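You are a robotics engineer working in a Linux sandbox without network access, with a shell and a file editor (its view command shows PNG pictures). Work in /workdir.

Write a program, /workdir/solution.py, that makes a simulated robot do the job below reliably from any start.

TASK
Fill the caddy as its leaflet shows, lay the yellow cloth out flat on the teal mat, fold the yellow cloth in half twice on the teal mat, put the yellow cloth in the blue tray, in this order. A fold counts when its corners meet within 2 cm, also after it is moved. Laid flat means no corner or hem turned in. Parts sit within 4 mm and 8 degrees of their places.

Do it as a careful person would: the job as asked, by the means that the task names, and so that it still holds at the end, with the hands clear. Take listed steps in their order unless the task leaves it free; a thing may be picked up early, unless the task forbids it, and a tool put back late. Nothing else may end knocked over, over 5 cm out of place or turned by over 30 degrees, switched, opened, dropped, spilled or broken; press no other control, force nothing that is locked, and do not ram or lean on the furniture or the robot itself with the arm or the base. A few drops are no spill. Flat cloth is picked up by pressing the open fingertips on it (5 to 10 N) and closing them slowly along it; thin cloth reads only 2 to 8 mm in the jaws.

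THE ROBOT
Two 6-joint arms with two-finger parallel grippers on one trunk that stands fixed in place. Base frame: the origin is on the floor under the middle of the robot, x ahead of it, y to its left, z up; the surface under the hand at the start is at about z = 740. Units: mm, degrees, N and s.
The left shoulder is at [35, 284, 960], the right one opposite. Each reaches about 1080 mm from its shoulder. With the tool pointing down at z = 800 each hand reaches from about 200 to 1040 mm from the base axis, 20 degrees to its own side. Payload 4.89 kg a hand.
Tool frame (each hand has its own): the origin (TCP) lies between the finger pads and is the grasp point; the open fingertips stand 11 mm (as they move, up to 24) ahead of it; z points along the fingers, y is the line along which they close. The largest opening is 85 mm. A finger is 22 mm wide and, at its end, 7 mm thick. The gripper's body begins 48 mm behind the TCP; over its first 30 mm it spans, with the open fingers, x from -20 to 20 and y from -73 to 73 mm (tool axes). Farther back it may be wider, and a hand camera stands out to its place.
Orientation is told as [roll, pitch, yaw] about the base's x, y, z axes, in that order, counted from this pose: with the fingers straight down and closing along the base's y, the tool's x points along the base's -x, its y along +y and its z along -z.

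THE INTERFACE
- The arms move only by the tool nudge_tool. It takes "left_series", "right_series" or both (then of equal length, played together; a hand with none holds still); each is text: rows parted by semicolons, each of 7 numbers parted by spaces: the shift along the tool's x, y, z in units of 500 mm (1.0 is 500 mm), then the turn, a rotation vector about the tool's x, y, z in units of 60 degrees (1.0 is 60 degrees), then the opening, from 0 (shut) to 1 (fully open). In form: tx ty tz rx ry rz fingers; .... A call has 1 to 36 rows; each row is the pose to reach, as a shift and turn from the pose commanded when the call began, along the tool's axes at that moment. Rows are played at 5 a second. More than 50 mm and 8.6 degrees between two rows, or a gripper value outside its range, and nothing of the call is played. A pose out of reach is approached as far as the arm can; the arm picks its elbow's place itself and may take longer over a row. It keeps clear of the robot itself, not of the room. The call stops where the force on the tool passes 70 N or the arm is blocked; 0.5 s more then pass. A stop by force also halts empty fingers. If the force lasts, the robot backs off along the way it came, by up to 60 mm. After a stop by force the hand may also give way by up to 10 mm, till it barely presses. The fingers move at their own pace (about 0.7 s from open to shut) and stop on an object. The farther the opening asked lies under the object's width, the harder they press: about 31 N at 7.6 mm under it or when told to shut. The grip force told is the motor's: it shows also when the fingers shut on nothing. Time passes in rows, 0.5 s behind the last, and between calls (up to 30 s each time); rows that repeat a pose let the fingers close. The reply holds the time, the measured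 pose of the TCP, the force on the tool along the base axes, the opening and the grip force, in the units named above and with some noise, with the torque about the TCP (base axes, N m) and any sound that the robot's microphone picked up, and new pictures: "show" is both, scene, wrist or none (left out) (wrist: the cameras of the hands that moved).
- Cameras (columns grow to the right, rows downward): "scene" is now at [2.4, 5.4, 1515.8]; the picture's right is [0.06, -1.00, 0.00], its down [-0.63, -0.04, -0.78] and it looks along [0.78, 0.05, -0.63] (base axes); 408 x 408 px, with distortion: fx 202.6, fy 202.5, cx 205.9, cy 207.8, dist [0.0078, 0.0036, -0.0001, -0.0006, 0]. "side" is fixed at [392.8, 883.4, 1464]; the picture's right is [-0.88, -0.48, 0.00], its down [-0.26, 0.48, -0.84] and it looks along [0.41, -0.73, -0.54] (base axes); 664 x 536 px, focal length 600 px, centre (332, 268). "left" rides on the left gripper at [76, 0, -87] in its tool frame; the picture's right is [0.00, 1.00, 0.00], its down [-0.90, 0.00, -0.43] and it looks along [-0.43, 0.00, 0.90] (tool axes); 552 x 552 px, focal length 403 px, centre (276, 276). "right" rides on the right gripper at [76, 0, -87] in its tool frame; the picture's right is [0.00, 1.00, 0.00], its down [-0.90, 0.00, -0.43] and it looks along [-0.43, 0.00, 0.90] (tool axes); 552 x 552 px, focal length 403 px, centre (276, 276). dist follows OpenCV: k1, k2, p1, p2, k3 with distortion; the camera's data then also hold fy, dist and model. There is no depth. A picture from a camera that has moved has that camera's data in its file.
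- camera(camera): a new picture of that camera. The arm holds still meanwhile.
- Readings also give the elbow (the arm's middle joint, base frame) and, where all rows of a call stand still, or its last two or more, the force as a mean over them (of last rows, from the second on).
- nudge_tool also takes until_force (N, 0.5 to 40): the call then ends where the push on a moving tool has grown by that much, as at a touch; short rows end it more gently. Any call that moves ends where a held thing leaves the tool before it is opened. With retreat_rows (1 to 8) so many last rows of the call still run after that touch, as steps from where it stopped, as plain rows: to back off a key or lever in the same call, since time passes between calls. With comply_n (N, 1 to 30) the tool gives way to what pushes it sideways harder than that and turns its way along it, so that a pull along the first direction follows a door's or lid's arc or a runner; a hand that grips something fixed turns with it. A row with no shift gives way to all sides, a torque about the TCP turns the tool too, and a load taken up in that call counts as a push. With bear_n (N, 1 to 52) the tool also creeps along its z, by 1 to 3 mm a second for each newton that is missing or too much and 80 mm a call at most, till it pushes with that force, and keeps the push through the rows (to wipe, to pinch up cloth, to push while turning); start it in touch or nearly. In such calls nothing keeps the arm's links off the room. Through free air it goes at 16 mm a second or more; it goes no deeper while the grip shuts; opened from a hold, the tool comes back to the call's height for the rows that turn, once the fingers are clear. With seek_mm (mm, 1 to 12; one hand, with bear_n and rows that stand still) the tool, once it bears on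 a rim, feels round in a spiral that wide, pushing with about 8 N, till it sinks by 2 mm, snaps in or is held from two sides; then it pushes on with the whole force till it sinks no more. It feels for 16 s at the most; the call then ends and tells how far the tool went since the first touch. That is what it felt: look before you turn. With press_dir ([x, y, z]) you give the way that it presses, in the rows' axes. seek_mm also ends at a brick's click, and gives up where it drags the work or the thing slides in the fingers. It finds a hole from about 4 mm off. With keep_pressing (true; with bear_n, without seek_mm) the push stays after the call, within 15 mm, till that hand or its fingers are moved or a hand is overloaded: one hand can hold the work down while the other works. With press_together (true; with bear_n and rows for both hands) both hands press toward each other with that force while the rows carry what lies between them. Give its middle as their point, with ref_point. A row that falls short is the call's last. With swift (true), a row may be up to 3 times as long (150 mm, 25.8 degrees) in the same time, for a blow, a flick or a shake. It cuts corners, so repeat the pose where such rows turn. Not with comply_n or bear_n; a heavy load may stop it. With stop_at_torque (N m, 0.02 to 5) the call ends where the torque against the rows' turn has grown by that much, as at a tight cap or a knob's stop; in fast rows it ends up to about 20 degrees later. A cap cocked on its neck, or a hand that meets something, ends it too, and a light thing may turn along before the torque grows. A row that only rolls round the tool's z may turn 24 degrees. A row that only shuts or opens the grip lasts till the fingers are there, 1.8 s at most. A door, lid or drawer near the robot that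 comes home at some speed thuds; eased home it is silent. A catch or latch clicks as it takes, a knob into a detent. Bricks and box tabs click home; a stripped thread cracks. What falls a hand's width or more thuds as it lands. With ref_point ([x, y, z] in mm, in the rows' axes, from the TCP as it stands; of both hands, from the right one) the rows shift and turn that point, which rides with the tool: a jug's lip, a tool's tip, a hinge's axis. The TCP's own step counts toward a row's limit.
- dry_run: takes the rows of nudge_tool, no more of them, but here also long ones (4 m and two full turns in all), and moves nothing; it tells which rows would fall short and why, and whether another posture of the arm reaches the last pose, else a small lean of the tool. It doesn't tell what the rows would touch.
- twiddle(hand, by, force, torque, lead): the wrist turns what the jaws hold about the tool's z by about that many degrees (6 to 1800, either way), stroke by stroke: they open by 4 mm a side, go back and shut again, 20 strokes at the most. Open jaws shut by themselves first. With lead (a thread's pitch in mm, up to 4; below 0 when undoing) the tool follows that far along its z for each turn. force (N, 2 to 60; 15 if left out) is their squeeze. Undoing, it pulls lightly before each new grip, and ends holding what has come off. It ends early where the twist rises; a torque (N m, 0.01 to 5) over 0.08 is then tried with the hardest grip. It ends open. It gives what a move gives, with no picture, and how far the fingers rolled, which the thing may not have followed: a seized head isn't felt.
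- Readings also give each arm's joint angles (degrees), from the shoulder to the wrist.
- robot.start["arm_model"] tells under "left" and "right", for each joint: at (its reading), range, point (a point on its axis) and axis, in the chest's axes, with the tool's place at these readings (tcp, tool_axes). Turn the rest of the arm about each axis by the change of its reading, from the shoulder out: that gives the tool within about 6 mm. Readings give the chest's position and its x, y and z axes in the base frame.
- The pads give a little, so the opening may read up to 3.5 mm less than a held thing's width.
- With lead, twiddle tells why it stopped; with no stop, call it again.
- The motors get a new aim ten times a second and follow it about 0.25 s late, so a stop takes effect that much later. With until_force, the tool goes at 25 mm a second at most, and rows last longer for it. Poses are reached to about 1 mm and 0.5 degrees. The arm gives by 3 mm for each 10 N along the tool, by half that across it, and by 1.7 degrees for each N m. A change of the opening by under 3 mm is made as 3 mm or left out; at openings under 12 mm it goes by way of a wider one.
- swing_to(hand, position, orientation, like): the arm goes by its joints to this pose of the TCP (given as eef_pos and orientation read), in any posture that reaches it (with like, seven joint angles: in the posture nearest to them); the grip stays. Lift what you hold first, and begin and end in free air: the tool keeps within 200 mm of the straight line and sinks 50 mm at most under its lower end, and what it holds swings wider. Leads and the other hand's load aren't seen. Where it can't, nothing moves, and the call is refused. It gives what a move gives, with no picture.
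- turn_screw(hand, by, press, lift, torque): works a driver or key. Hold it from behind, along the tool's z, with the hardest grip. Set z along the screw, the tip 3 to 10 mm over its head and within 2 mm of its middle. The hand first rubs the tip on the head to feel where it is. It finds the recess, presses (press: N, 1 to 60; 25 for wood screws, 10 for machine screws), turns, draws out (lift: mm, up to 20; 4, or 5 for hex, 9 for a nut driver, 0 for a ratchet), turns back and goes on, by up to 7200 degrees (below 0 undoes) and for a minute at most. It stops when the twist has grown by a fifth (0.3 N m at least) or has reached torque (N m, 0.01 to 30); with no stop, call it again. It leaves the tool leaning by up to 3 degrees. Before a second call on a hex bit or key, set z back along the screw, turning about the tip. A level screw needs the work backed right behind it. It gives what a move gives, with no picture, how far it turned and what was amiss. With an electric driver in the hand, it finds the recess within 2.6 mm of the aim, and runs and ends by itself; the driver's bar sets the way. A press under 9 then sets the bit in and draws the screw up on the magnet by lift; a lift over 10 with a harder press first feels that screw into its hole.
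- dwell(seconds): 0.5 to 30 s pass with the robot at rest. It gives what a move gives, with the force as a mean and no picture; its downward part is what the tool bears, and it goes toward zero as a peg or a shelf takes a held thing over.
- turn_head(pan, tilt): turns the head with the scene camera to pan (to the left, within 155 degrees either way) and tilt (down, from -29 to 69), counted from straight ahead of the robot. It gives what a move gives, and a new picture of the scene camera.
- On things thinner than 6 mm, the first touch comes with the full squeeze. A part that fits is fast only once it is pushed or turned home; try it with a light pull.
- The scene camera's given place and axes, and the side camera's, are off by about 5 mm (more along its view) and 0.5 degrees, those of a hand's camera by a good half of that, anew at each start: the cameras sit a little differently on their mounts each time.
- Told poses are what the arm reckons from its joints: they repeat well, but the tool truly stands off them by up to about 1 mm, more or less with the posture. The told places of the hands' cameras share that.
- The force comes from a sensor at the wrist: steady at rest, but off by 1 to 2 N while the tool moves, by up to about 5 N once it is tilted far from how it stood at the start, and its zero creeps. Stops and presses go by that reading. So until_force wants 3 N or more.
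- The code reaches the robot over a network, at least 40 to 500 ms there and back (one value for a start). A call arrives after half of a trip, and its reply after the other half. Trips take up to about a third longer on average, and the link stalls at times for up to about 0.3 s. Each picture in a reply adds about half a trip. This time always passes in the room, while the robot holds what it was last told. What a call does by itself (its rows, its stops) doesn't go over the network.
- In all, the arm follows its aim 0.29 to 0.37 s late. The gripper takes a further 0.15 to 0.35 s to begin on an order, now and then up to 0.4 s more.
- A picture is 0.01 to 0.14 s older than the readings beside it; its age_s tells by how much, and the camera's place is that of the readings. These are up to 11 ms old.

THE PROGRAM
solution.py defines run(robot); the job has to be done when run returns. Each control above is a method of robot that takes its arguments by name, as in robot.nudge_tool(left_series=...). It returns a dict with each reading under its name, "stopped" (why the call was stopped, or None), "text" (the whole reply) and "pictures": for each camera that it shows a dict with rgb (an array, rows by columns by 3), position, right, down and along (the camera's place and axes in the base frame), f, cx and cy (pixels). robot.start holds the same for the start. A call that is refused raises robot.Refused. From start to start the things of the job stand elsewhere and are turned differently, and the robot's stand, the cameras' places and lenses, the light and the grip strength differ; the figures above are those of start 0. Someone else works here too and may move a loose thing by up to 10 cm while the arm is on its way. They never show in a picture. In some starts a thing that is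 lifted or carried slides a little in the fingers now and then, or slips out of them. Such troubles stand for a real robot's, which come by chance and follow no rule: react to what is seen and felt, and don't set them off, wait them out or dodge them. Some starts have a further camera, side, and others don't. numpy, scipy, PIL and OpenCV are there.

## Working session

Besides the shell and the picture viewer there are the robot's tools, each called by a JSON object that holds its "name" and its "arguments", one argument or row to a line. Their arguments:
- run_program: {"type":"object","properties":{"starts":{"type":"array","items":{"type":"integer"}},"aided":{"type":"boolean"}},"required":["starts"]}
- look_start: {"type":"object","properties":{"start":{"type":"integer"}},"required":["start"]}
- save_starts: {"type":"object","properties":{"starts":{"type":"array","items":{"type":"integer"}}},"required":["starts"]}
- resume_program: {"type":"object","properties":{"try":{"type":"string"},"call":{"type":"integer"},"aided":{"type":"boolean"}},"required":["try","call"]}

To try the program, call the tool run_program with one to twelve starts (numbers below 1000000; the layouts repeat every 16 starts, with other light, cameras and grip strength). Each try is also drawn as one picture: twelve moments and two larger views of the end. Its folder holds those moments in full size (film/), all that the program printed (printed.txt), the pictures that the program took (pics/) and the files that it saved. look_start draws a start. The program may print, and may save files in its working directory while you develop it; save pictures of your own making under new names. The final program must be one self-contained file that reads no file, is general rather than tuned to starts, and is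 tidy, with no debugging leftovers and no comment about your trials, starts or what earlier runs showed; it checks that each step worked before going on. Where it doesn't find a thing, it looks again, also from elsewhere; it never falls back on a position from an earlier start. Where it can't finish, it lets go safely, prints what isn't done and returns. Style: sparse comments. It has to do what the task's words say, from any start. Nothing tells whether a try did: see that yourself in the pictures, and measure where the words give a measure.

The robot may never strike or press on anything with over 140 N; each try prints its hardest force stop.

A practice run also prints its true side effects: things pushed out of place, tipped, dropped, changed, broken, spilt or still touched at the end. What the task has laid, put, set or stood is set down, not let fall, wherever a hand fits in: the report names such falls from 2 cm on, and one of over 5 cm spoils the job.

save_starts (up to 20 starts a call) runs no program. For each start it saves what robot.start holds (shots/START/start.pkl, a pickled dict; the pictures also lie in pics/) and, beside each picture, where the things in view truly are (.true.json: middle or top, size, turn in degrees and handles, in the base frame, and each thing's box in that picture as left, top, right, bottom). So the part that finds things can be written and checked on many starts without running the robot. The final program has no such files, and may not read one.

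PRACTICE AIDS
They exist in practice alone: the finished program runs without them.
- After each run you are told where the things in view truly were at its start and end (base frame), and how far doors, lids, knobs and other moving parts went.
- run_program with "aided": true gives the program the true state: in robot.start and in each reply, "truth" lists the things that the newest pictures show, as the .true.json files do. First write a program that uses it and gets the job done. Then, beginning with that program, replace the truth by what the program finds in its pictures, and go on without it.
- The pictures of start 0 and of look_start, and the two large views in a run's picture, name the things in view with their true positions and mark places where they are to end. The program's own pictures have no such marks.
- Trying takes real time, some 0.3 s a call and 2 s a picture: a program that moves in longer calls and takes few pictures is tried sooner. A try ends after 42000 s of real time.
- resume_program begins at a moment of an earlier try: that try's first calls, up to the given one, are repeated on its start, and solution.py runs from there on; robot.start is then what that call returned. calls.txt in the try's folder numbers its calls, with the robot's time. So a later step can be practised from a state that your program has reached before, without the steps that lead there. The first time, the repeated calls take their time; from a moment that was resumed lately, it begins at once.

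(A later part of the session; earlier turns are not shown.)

View /workdir/out/m.png

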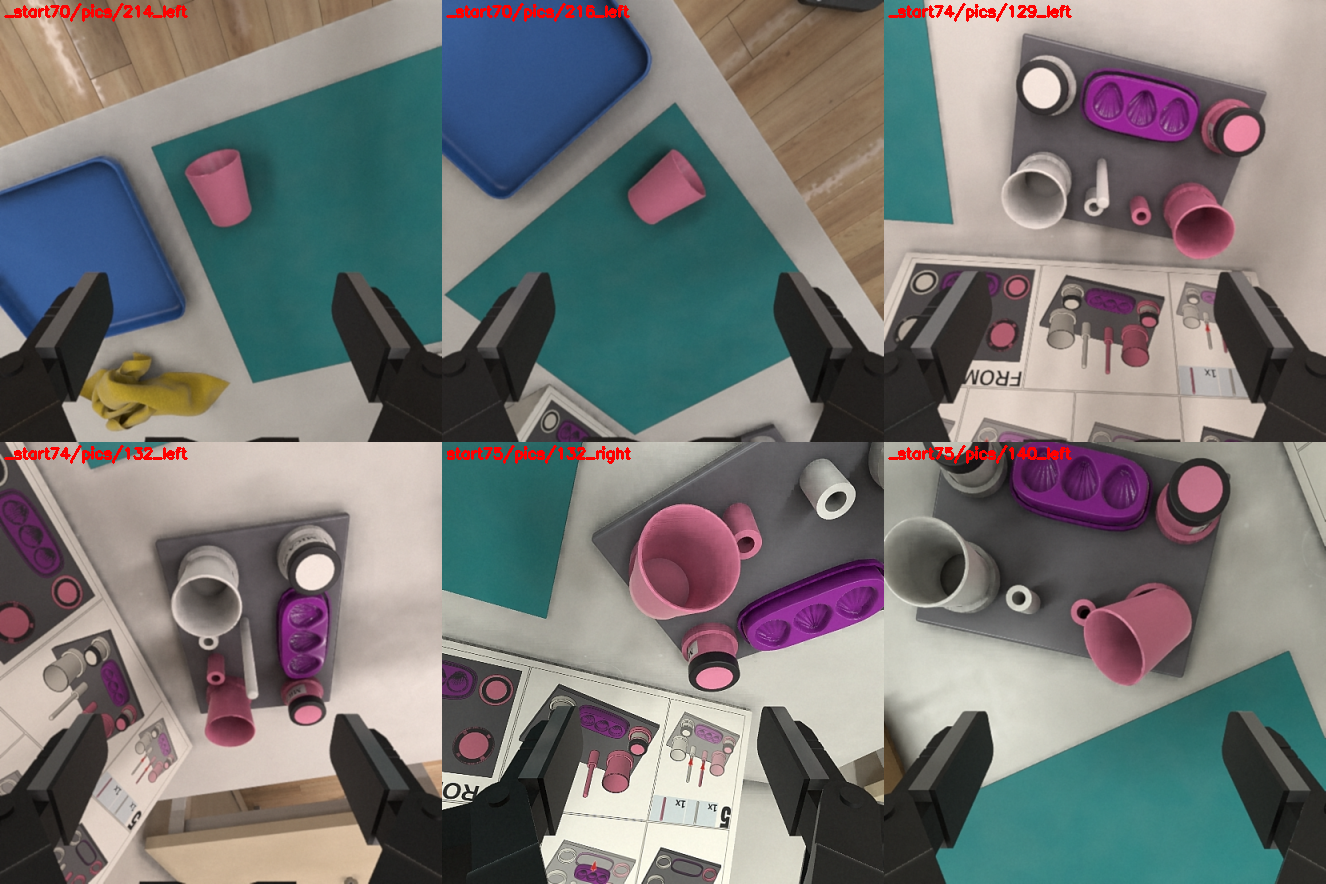

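```bash
cd /workdir && cat src/b_view.py
```

```text
# ---------------------------------------------------------------- the gripper's shape

WIDE = 85.0
CAMERA = np.array([76.0, 0.0, -87.0])
CAMERA_TILT = 25.5
CAMERA_AXES = turn([0, 1, 0], -CAMERA_TILT) @ spin(90.0)


def tip_ahead(gap):
    """How far the fingertips stand ahead of the TCP."""
    return 24.4 - 57 * (1 - np.sqrt(1 - ((gap / 2 - 5) / 58.5) ** 2))


def gripper_blocks(gap):
    """Corner points, in tool axes, of the convex pieces of the fingers and the body."""
    tip, face = tip_ahead(gap), gap / 2
    pad = [(11, face, tip), (11, face + 7, tip), (11, face, tip - 38), (11, face + 14, tip - 38)]
    link = [(14, face - 1, tip - 39), (14, face + 16, tip - 30), (19, face + 27, tip - 56),
            (19, 0.45 * face + 54, -80), (19, 5, -90)]
    body = [(20, -2, -50), (20, 30, -50), (34, -2, -84), (20, 36, -84)]
    return [np.array([(x * sx, y * sy, z) for x, y, z in piece for sx in (-1, 1)], float)
            for piece in (pad, link, body) for sy in (-1, 1)]


# ---------------------------------------------------------------- pictures

HUES = {"teal": (178, 18, 0.35), "blue": (215, 16, 0.4), "purple": (296, 22, 0.4),
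        "pink": (344, 18, 0.22), "wood": (31, 13, 0.38)}


def ramp(value, low, high):
    return np.clip((value - low) / (high - low), 0.0, 1.0)


def white_gains(picture):
    """Gains that turn the table top a neutral light grey."""
    pixels = np.asarray(picture["rgb"], float).reshape(-1, 3)
    plain = pixels[(np.ptp(pixels, axis=1) < 0.2 * pixels.max(1)) & (pixels.max(1) > 125)]
    return 200.0 / np.median(plain, 0) if len(plain) > 500 else np.ones(3)


class View:
    """A picture with its camera. mount corrects the told place: a turn in degrees, then a shift."""

    def __init__(self, picture, gains=(1, 1, 1), mount=None, gap=None):
        self.rgb = np.asarray(picture["rgb"], np.float32) * np.asarray(gains, np.float32)
        u, _, v = np.linalg.svd(np.column_stack([picture[k] for k in ("right", "down", "along")]))
        self.told_axes, self.told_place = u @ v, np.array(picture["position"], float)
        self.focal = np.array([picture["f"], picture.get("fy", picture["f"])])
        self.centre = np.array([picture["cx"], picture["cy"]]) - 0.5
        self.remount(np.zeros(6) if mount is None else mount)
        self.smooth = cv2.GaussianBlur(self.rgb, (0, 0), 0.8)
        self.clear = np.ones(self.rgb.shape[:2], np.float32)
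        self.maps = {}
        if gap is not None:
            for block in gripper_blocks(gap):
                pixels = self.project((block - CAMERA) @ CAMERA_AXES @ self.told_axes.T + self.told_place)
                cv2.fillConvexPoly(self.clear, cv2.convexHull(pixels.astype(np.int32)), 0)
            self.clear = cv2.erode(self.clear, np.ones((25, 25) if mount is None else (9, 9)))

    def remount(self, mount):
        self.place = self.told_place + self.told_axes @ mount[3:]
        self.axes = self.told_axes @ Rotation.from_rotvec(mount[:3], degrees=True).as_matrix()

    def project(self, points):
        local = (np.asarray(points, float) - self.place) @ self.axes
        return local[..., :2] / np.maximum(local[..., 2:], 1.0) * self.focal + self.centre

    def sample(self, image, pixels):
        grid = np.clip(np.asarray(pixels, np.float32), -1e4, 1e4)
        if grid.ndim == 2:
            return self.sample(image, grid[None])[0]
        return cv2.remap(image, grid, None, cv2.INTER_LINEAR)

    def colour(self, name):
        """How much each pixel is of this colour, from 0 to 1."""
        if not self.maps:
            hue, saturation, value = cv2.split(cv2.cvtColor(self.smooth / 255, cv2.COLOR_RGB2HSV))
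            for key, (middle, width, least) in HUES.items():
                self.maps[key] = (ramp(np.abs(wrap(hue - middle)), width + 4, width - 4)
                                  * ramp(saturation, least - 0.06, least + 0.06) * ramp(value, 0.1, 0.18))
            red, green, blue = cv2.split(self.smooth)
            self.maps["yellow"] = (ramp((np.minimum(red, green) - blue) / (red + green + blue + 30), 0.07, 0.13)
                                   * ramp(green / (red + 1), 0.66, 0.72))
            plain = ramp(saturation, 0.26, 0.18)
            self.maps["white"] = plain * ramp(value, 0.52, 0.64)
            self.maps["pale"] = ramp(saturation, 0.34, 0.22) * ramp(value, 0.2, 0.3)
            self.maps["grey"] = plain * ramp(value, 0.6, 0.5)
            self.maps["shade"] = self.maps["pale"] * ramp(value, 0.72, 0.55)
            self.maps["black"] = ramp(value, 0.36, 0.27) * ramp(saturation, 0.6, 0.4)
            slope = np.hypot(*np.gradient(cv2.GaussianBlur(self.smooth[..., :2].mean(2), (0, 0), 0.8)))
            self.maps["edge"] = ramp(cv2.dilate(slope, np.ones((3, 3))), 1.5, 6.0)
        return self.maps[name]

    def shows(self, name, points):
        """The mean of a colour over those of the points that are in sight, and their share."""
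        pixels = self.project(points)
        seen = self.sample(self.clear, pixels) > 0.9
        return float(self.sample(self.colour(name), pixels)[seen].mean()) if seen.any() else 0.0, seen.mean()


# ---------------------------------------------------------------- fitting known shapes

X, Y, Z, YAW, TILT_X, TILT_Y = np.eye(6)


def outline(points, change, foot=None):
    """An edge, anticlockwise from above, with the colour change to its outer side and the foot of its wall."""
    along = np.roll(points, -1, 0) - np.roll(points, 1, 0)
    along /= np.linalg.norm(along, axis=1, keepdims=True)
    return np.hstack([points, points if foot is None else foot, along, np.tile(unit(change), (len(points), 1))])


def facing(edge, angle, within):
    """The stretch of an edge that lies toward this angle from the thing's middle."""
    return edge[np.abs(wrap(np.degrees(np.arctan2(edge[:, 1], edge[:, 0])) - angle)) <= within]


class Shape:
    """A thing's looks: patches (colour, weight, points at one height) to find it by, outlines to measure it by."""

    def __init__(self, patches, outlines, period=None, cell=2.0):
        self.patches, self.cell = patches, cell
        self.top, self.foot, self.along, self.change = np.hsplit(np.vstack(outlines), 4)
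        self.yaws = np.arange(0.0, period, 5.0) if period else [0.0]
        self.free = [X, Y, YAW] if period else [X, Y]

    def candidates(self, views, centre, span, allowed=None, count=3):
        """The places where the patches match best, each with a score of up to 1."""
        cell = self.cell
        margin = int(max(np.linalg.norm(p[:, :2], axis=1).max() for _, _, p in self.patches) / cell) + 2
        steps = np.arange(-int(span / cell) - margin, int(span / cell) + margin + 1) * cell
        ground = np.stack(np.meshgrid(centre[0] + steps, centre[1] + steps), -1)
        layers = []
        for name, weight, points in self.patches:
            places = np.dstack([ground, np.full(ground.shape[:2], centre[2] + points[0, 2])])
            pixels = [view.project(places) for view in views]
            total = sum(v.sample(v.colour(name) * v.clear, p) for v, p in zip(views, pixels))
            seen = sum(v.sample(v.clear, p) for v, p in zip(views, pixels))
            layers.append((weight * (total + 0.003) / (seen + 0.01)).astype(np.float32))
        ground = ground[margin:-margin, margin:-margin]
        best, best_yaw = np.full(ground.shape[:2], -9.0), np.zeros(ground.shape[:2])
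        for yaw in self.yaws:
            score = 0.0
            for layer, (_, _, points) in zip(layers, self.patches):
                kernel = np.zeros((2 * margin + 1,) * 2, np.float32)
                spots = np.rint((points @ spin(yaw).T)[:, :2] / cell).astype(int) + margin
                np.add.at(kernel, (spots[:, 1], spots[:, 0]), 1 / len(spots))
                score = score + cv2.matchTemplate(layer, kernel, cv2.TM_CCORR)
            best_yaw[score > best] = yaw
            best = np.maximum(best, score)
        if allowed is not None:
            best[~allowed(ground)] = -9.0
        for _ in range(count):
            k = np.unravel_index(np.argmax(best), best.shape)
            yield stand(ground[k], centre[2], best_yaw[k]), best[k] / sum(w for _, w, _ in self.patches if w > 0)
            best[np.linalg.norm(ground - ground[k], axis=2) < 6 * cell] = -9.0

    def measure(self, view, where, reach):
        """Finds each outline point's edge in the picture, at most reach pixels from where it is expected."""
        top = view.project(placed(self.top, where))
        along = view.project(placed(self.top + self.along, where)) - top
        normals = along[:, ::-1] * [-1, 1] / np.maximum(np.linalg.norm(along, axis=1, keepdims=True), 1e-6)
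        wall_seen = ((view.project(placed(self.foot, where)) - top) * normals).sum(1) > 0
        points = np.where(wall_seen[:, None], self.foot, self.top)
        pixels = view.project(placed(points, where))
        steps = np.arange(-reach - 1, reach + 1.1, 0.5)
        lines = pixels[:, None] + steps[:, None] * normals[:, None]
        colours = view.sample(view.smooth, lines)
        rise = colours[:, 2:] - colours[:, :-2]
        slope = np.where(self.change.any(1)[:, None], np.einsum("nkc,nc->nk", rise, self.change),
                         np.linalg.norm(rise, axis=2))
        peaks = (slope[:, 1:-1] >= slope[:, :-2]) & (slope[:, 1:-1] > slope[:, 2:])
        k = np.argmax(slope[:, 1:-1] * peaks * (1 - 0.5 * (steps[2:-2] / reach) ** 2), 1) + 1
        n = np.arange(len(k))
        before, peak, after = slope[n, k - 1], slope[n, k], slope[n, k + 1]
        offset = steps[k + 1] + 0.25 * np.clip((before - after) / np.minimum(before - 2 * peak + after, -1e-6), -1, 1)
        seen = view.sample(view.clear, lines).min(1) > 0.9
        weights = seen * peaks[n, k - 1] * ramp(peak, 3.0, 25.0)
        return points, pixels + offset[:, None] * normals, normals, weights, seen, offset

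    @staticmethod
    def errors(view, where, measured):
        points, spots, normals, weights = measured[:4]
        return ((view.project(placed(points, where)) - spots) * normals).sum(1) * np.sqrt(weights)

    def support(self, view, where):
        """The share of the outline in sight that lies on a clear edge, and the share that is in sight."""
        weights, seen, offset = self.measure(view, where, 3)[3:]
        return float(((np.abs(offset) < 1.5) & (weights > 0.1)).sum() / max(seen.sum(), 1)), float(seen.mean())

    def fit(self, views, where, free=None, reaches=(9, 5, 3, 2), firm=0.03):
        """Moves the shape along the free directions onto its edges; firm holds it to where it was."""
        free = np.array(self.free if free is None else free)
        step = np.zeros(len(free))
        for reach in reaches:
            measured = [self.measure(view, where + step @ free, reach) for view in views]

            def errors(x):
                e = np.concatenate([self.errors(v, where + x @ free, m) for v, m in zip(views, measured)]) * 4 / reach
                return np.r_[np.sign(e) * np.sqrt(np.log1p(e * e)) * reach / 4, firm * x]

            step = least_squares(errors, step, ftol=1e-4).x
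        return where + step @ free

    def calibrate(self, views, where, height_doubt):
        """How a hand's camera sits on its mount, from several views of this thing; also where the thing is."""
        doubt = np.array([0.4, 0.4, 0.4, 3.0, 3.0, 3.0, height_doubt])
        measured = [self.measure(v, self.fit([v], where, [X, Y, Z, YAW], (14, 9, 5, 3)), 3) for v in views]

        def errors(x):
            for view in views:
                view.remount(x[:6])
            own = [self.errors(view, stand(x[6:8], x[8], x[9]), m) for view, m in zip(views, measured)]
            return np.concatenate(own + [2.0 * np.r_[x[:6], x[8] - where[2]] / doubt])

        x = least_squares(errors, np.r_[np.zeros(6), where[:4]], loss="soft_l1", f_scale=1.5).x
        errors(x)
        return x[:6], stand(x[6:8], x[8], x[9])


# ---------------------------------------------------------------- the things of the job

DARKER, LIGHTER, ANY = (-1, -1, -1), (1, 1, 1), (0, 0, 0)
MAT_SIDE, MAT_HEIGHT, TRAY_SIDE, TRAY_FLOOR, TRAY_RIM, CADDY_FLOOR = 380.0, 2.0, 220.0, 4.0, 22.0, 12.0
SIDES = {"pink": -1, "white": 1}
RINGS = {"pot": (86.0, -47.0, 20.5, 24.9, 21.0), "cup": (78.0, 42.0, 23.3, 27.7, 24.0), "rod": (24.0, 50.0, 4.9, 9.3, 44.0)}
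MOULD_SEAT = (0.0, -47.0)
# length, radius at the foot, radius at the top
ROUND = {"pot": (41.0, 20.0, 21.0), "cup": (62.0, 22.0, 27.8), "rod": (110.0, 4.5, 4.5)}


def ring_points(colour):
    return np.vstack([circle((inner + outer) / 2, 22, 30, (SIDES[colour] * x, y))
                      for x, y, inner, outer, _ in (RINGS["pot"], RINGS["cup"])])


def well(x, size=1.0):
    a = np.arange(30) * 2 * np.pi / 30
    return np.c_[x + size * 13 * np.cos(a) * (1 + 0.19 * np.sin(a)), size * (16 * np.sin(a) - 0.5), np.full(30, 16.0)]


def pot_shape(colour):
    return Shape([(colour, 1.0, disc(0, 13, 41)), ("black", 1.0, disc(17, 19, 41)), ("black", -1.0, disc(0, 13, 41))],
                 [outline(circle(15.1, 41, 48), DARKER)])


def cup_shape(colour):
    inside = [("pink", 2.0, disc(0, 25, 62)), ("pink", -0.5, disc(32, 35, 62))] if colour == "pink" else [
        ("pale", 1.0, disc(0, 25, 62)), ("shade", 0.5, disc(0, 22, 62)), ("black", -1.0, disc(10, 25, 62)),
        ("shade", -0.3, disc(32, 35, 62))]
    return Shape(inside + [("edge", 1.0, circle(27, 62, 60)), ("edge", -0.4, circle(20, 62, 40))],
                 [outline(circle(27.8, 62, 64), ANY, circle(22.0, 0.5, 64)),
                  outline(circle(26.2, 62, 64), LIGHTER)])


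class Lying(Shape):
    """A round part on its side, with its top toward +x. Its outline depends on where it is seen from."""

    def __init__(self, kind, colour):
        self.sizes = length, foot, top = ROUND[kind]
        self.tone = ANY if kind == "pot" else (-1, 1, 0) if colour == "pink" else DARKER
        edges, body = self.edges(0.0), sheet_of(length - 8, 1.4 * foot, top)
        rim = np.c_[edges[:, :2], np.full(len(edges), top)]
        patches = [("edge", 1.0, rim), ("teal", -1.0, body)]
        if kind == "pot":
            patches += [("black", 1.0, body[body[:, 0] > 11]), ("black", -1.0, body[body[:, 0] < 6])]
        else:
            patches += [(colour, 1.0, body), ("edge", -0.5, body if kind == "cup" else rim * (1, 3, 1))]
        super().__init__(patches, [edges], period=180 if kind == "rod" else 360)

    def edges(self, eye):
        length, foot, top = self.sizes

        def skin(share, angle):
            share, a = np.broadcast_arrays(share, np.radians(eye + angle))
            radius = foot + share * (top - foot)
            return np.c_[(share - 0.5) * length, (radius - 0.5) * np.sin(a), radius + (radius - 0.5) * np.cos(a)]

        along, around = np.linspace(0, 1, 20), np.linspace(-55, 55, 13)
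        sides = ((skin(along, -90), None), (skin(1, around), skin(1, 180 - around)),
                 (skin(1 - along, 90), None), (skin(0, -around), skin(0, 180 + around)))
        return np.vstack([outline(near, self.tone, far)[1:-1] for near, far in sides])

    def measure(self, view, where, reach):
        _, aside, above = (view.place - where[:3]) @ tilt_of(where) @ spin(where[3])
        self.top, self.foot, self.along, self.change = np.hsplit(self.edges(heading([above - self.sizes[2], aside])), 4)
        return super().measure(view, where, reach)


MAT = Shape([("teal", 1.0, sheet_of(360, 360, 0)), ("teal", 1.0, rectangle(366, 366, 0, 30)),
             ("teal", -1.0, rectangle(396, 396, 0, 30))],
            [outline(rectangle(MAT_SIDE, MAT_SIDE, MAT_HEIGHT, 40, 0.02), (1, 0.3, 0.3))], period=90, cell=5.0)
TRAY = Shape([("blue", 1.0, sheet_of(200, 200, TRAY_RIM)), ("blue", 1.0, rectangle(208, 208, TRAY_RIM, 20)),
              ("blue", -1.0, rectangle(244, 244, TRAY_RIM, 20))],
             [outline(rectangle(TRAY_SIDE, TRAY_SIDE, TRAY_RIM - 1, 20, 0.1), (1, 0.3, -0.8),
                      rectangle(TRAY_SIDE - 2, TRAY_SIDE - 2, 1, 20, 0.1))], period=90, cell=4.0)
CADDY = Shape([("grey", 1.0, rectangle(218, 158, CADDY_FLOOR, 20)), ("grey", 1.0, sheet_of(200, 20, CADDY_FLOOR)),
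               ("grey", -1.0, rectangle(250, 190, CADDY_FLOOR, 20)), ("pink", 1.0, ring_points("pink")),
               ("white", 0.5, ring_points("white")), ("purple", 1.0, oblong(109, 53, 14, centre=MOULD_SEAT))],
              [outline(circle(r, z, 36 if r > 10 else 16, (side * x, y)), change) for side in (-1, 1)
               for x, y, inner, outer, z in RINGS.values() for r, change in ((inner, LIGHTER), (outer, DARKER))],
              period=360, cell=2.5)
BLOCK = Shape([("wood", 1.0, sheet_of(92, 42, 35)), ("wood", -0.7, rectangle(116, 66, 35, 14))],
              [outline(rectangle(100, 50, 35, 20, 0.06), (0, 0.5, 1), rectangle(100, 50, 0, 20, 0.06))], period=180)
MOULD = Shape([("purple", 1.0, sheet_of(90, 36, 16)), ("purple", -0.7, oblong(116, 61, 16))],
              [outline(oblong(100.5, 45.2, 16, 72), (-1, 1, -0.2), oblong(102, 47, 1, 72))], period=180)
WELLS = [Shape([], [outline(well(x, size), (1, 0, 1)) for x in (-31, 0, 31)]) for size in (1.0, 1.05, 1.1)]


def by_wells(view, where):
    """How well the mould's shell-shaped wells fit the picture about here, and where and which way round they put it."""
    found = []
    for shape, way, along in itertools.product(WELLS, (0, 180), (0, -5, 5)):
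        start = where + way * YAW + np.r_[along * toward(where[3]), 0, 0, 0, 0]
        fitted = shape.fit([view], start, [X, Y, YAW], (5, 3, 2), firm=0.3)
        weights, seen, offset = shape.measure(view, fitted, 3)[3:]
        astray = offset * norm(view.place - where[:3]) / view.focal[0]
        found.append(((weights * np.exp(-(astray / 0.6) ** 2)).sum() / max(seen.sum(), 1), fitted))
    return max(found, key=lambda pair: pair[0])


def held_shape(kind, gap):
    """A part as the hand's camera sees it from the part's -x side."""
    if kind == "mould":
        rim = outline(oblong(101.7, 45.2, 15, 240), ANY, oblong(103.4, 47, 0, 240))
        edges = [outline(well(x) - 0.5 * UP, (1, 0, 1)) for x in (-31, 0, 31)] + [facing(rim, a, 12) for a in (0, 180)]
    elif kind == "pot":
        edges = [outline(circle(15.1, 41, 40), DARKER), facing(outline(circle(21, 29.5, 60), LIGHTER), 180, 60),
                 facing(outline(circle(20, 0, 90), DARKER), 180, 50)]
    elif kind == "cup":
        squeezed = np.array([1.0, 1 - 0.015 * max(55 - gap, 0), 1.0])
        edges = [facing(outline(circle(26.3, 62, 90) * squeezed, LIGHTER), 180, 36),
                 facing(outline(circle(21.7, 0, 120) * squeezed, DARKER), 180, 44)]
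    else:
        side = np.outer(np.arange(0, 30, 3), UP)
        edges = [facing(outline(circle(4.3, 0, 48), DARKER), 180, 50),
                 outline(side[::-1] + (0, 4.5, 0), DARKER)[1:-1], outline(side - (0, 4.5, 0), DARKER)[1:-1]]
    return Shape([], edges)


def ring_shape(kind):
    """The side of a ring that a part above it leaves in sight."""
    _, _, inner, outer, top = RINGS[kind]
    within, top = (180 if kind == "rod" else 70), top - CADDY_FLOOR
    return Shape([], [facing(outline(circle(inner, top, 72), LIGHTER), 180, within),
                      facing(outline(circle(outer, top, 72), DARKER), 180, within)])
```

```bash
cd /workdir && awk '/^\[40 /{p=1} /^\[76 /{p=0} p' runs/064_start70/log.txt | sed 's/ [0-9]*s [0-9]*r\]/]/; s/ | *$//' | grep -v carried | cut -c1-110; sed -n 1,22p dev/t_lie.py
```

```text
[40] confirm True [-0.4 -0.3 0 0 ]
[40] bring white pot left True 0 340 413 [724.2 61.3 744 0 ]
[42] seen [0.1 1.5 0 0 ]
[45] gripped 41.6 18.3 None
[46] lifted 41.6 18.3 None
[48] hold 0.15 [-6.2 2.4 -26.5 0 -5.1 8.7]
[48] caddy [0.3 2.7 0 -0 ] [0.6 1 ]
[50] down [0.1 -0.1 6.5] [-0.6 1.5 0.8]
[52] hold 0.13 [-3.8 -0.1 -9 0 -4.3 3.1]
[52] caddy [0.2 0.1 0 0 ] [0.6 1 ]
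[54] down [0.9 0.3 8.6] [-0.9 0.6 0 ]
[56] hold 0.11 [-4.9 0 -9 0 -7.3 5.3]
[56] caddy [-0.1 0.2 0 -0 ] [0.6 1 ]
[58] down [0.7 0.3 8.9] [0.2 0 0.9]
[60] hold 0.12 [-3.6 -0 -9 0 -4 3.1]
[60] caddy [-0 -0.1 0 0 ] [0.6 1 ]
[62] down [0 0.5 8.9] [0.1 0.5 1.1]
[64] hold 0.12 [-3.7 -0 -9 0 -4.1 3 ]
[64] caddy [0 -0.1 0 -0 ] [0.6 1 ]
[66] down [0.9 -0.1 9.7] [-0.8 0.5 0.8]
[68] hold 0.14 [-5.1 -0.1 -9 0 3 8.9]
[70] down [0.7 0.2 3.8] [-0.6 0.5 0.8]
[72] bring white pot left True 0 340 413 [691.1 68.3 744 0 ]
import sys,json,pickle,re,time; sys.path.insert(0,'/workdir/dev')
from util import *
N=load(); globals().update(N); N['note']=lambda *a,**k: N.__setitem__('last',a)
np.set_printoptions(precision=1,suppress=True,linewidth=200)
def setup(run):
    l=open(f'/workdir/runs/{run}/log.txt').readline()
    nums=[np.array([float(x) for x in re.findall(r'-?[\d.]+',g)]) for g in re.findall(r'\[([^\]r]*)\]',l)]
    b=Bench.__new__(Bench); b.mat,b.caddy,b.tray=nums[2:5]; b.table=b.mat[2]; b.block=None; b.holds={}
    b.parts=[Part("mould","purple")]+[Part(k,c) for k in RINGS for c in ("white","pink")]
    f=Filler.__new__(Filler); f.bench=b
    return f,nums[0],white_gains(pic(f'/workdir/runs/{run}/pics/000_left.png'))
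def aim(v,z): return (v.place+v.axes[:,2]*(z-v.place[2])/v.axes[2,2])[:2]
if __name__=='__main__':
    ims=[]
    for run,ks in (('047_start37',('115','117','122','124')),('047_start41',('147','149','151','153'))):
        f,m,g=setup(run)
        for k in ks:
            v=View(pic(f'/workdir/runs/{run}/pics/{k}_left.png'),g,m,85); p=f.bench.parts[4]; t=time.time()
            sh=lying_shape('cup','pink'); c=list(sh.candidates([v],at(aim(v,740),740),220,lambda g:f.open_ground(p,g)))
            w=f.spot_fallen(p,v,aim(v,740)); print(run,k,[round(float(s),2) for _,s in c],w,round(time.time()-t,1),round(N['last'][1][0],2))
            ims.append(draw(v,placed(sh.top,c[0][0] if w is None else w)))
    sheet(ims,4,scale=.55)
```

```bash
cd /workdir && ls && wc -l src/*.py && ls dev && ls runs | tail -20
```

```text
__pycache__
dev
log.txt
out
pics
runs
shots
solution.py
src
start0
   134 src/a_base.py
   348 src/b_view.py
   131 src/c_rig.py
   210 src/d_bench.py
   537 src/e_caddy.py
   110 src/f_outline.py
   205 src/g_fingers.py
   446 src/h_cloth.py
    19 src/i_run.py
  2140 total
__pycache__
build.sh
cl.py
clean.py
f_all.py
f_common.py
f_data.py
f_drop.py
f_fill.py
f_lay.py
f_prim.py
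f_relay.py
f_slip.py
f_tray.py
f_tray2.py
f_twice.py
f_x.py
f_y.py
f_z.py
fstat.py
hovers.py
lg.sh
meas.py
meas2.py
meas3.py
mock.py
odd.py
old
osheet.py
reach.py
sh.py
short.py
show.py
sstat.py
sub.py
t_cup.py
t_det.py
t_held.py
t_held2.py
t_held3.py
t_held4.py
t_held5.py
t_lie.py
t_lie2.py
t_lie3.py
t_lie4.py
t_m12.py
t_m41.py
t_mould.py
t_mould2.py
t_mould3.py
t_neg.py
t_ref.py
tab.py
util.py
v.py
057_start66
057_start67
058_start59
059_start59
060_start57
061_start57
062_start57
063_start57
064_start59
064_start61
064_start68
064_start69
064_start70
064_start71
064_start72
064_start73
064_start74
064_start75
064_start76
064_start77
```

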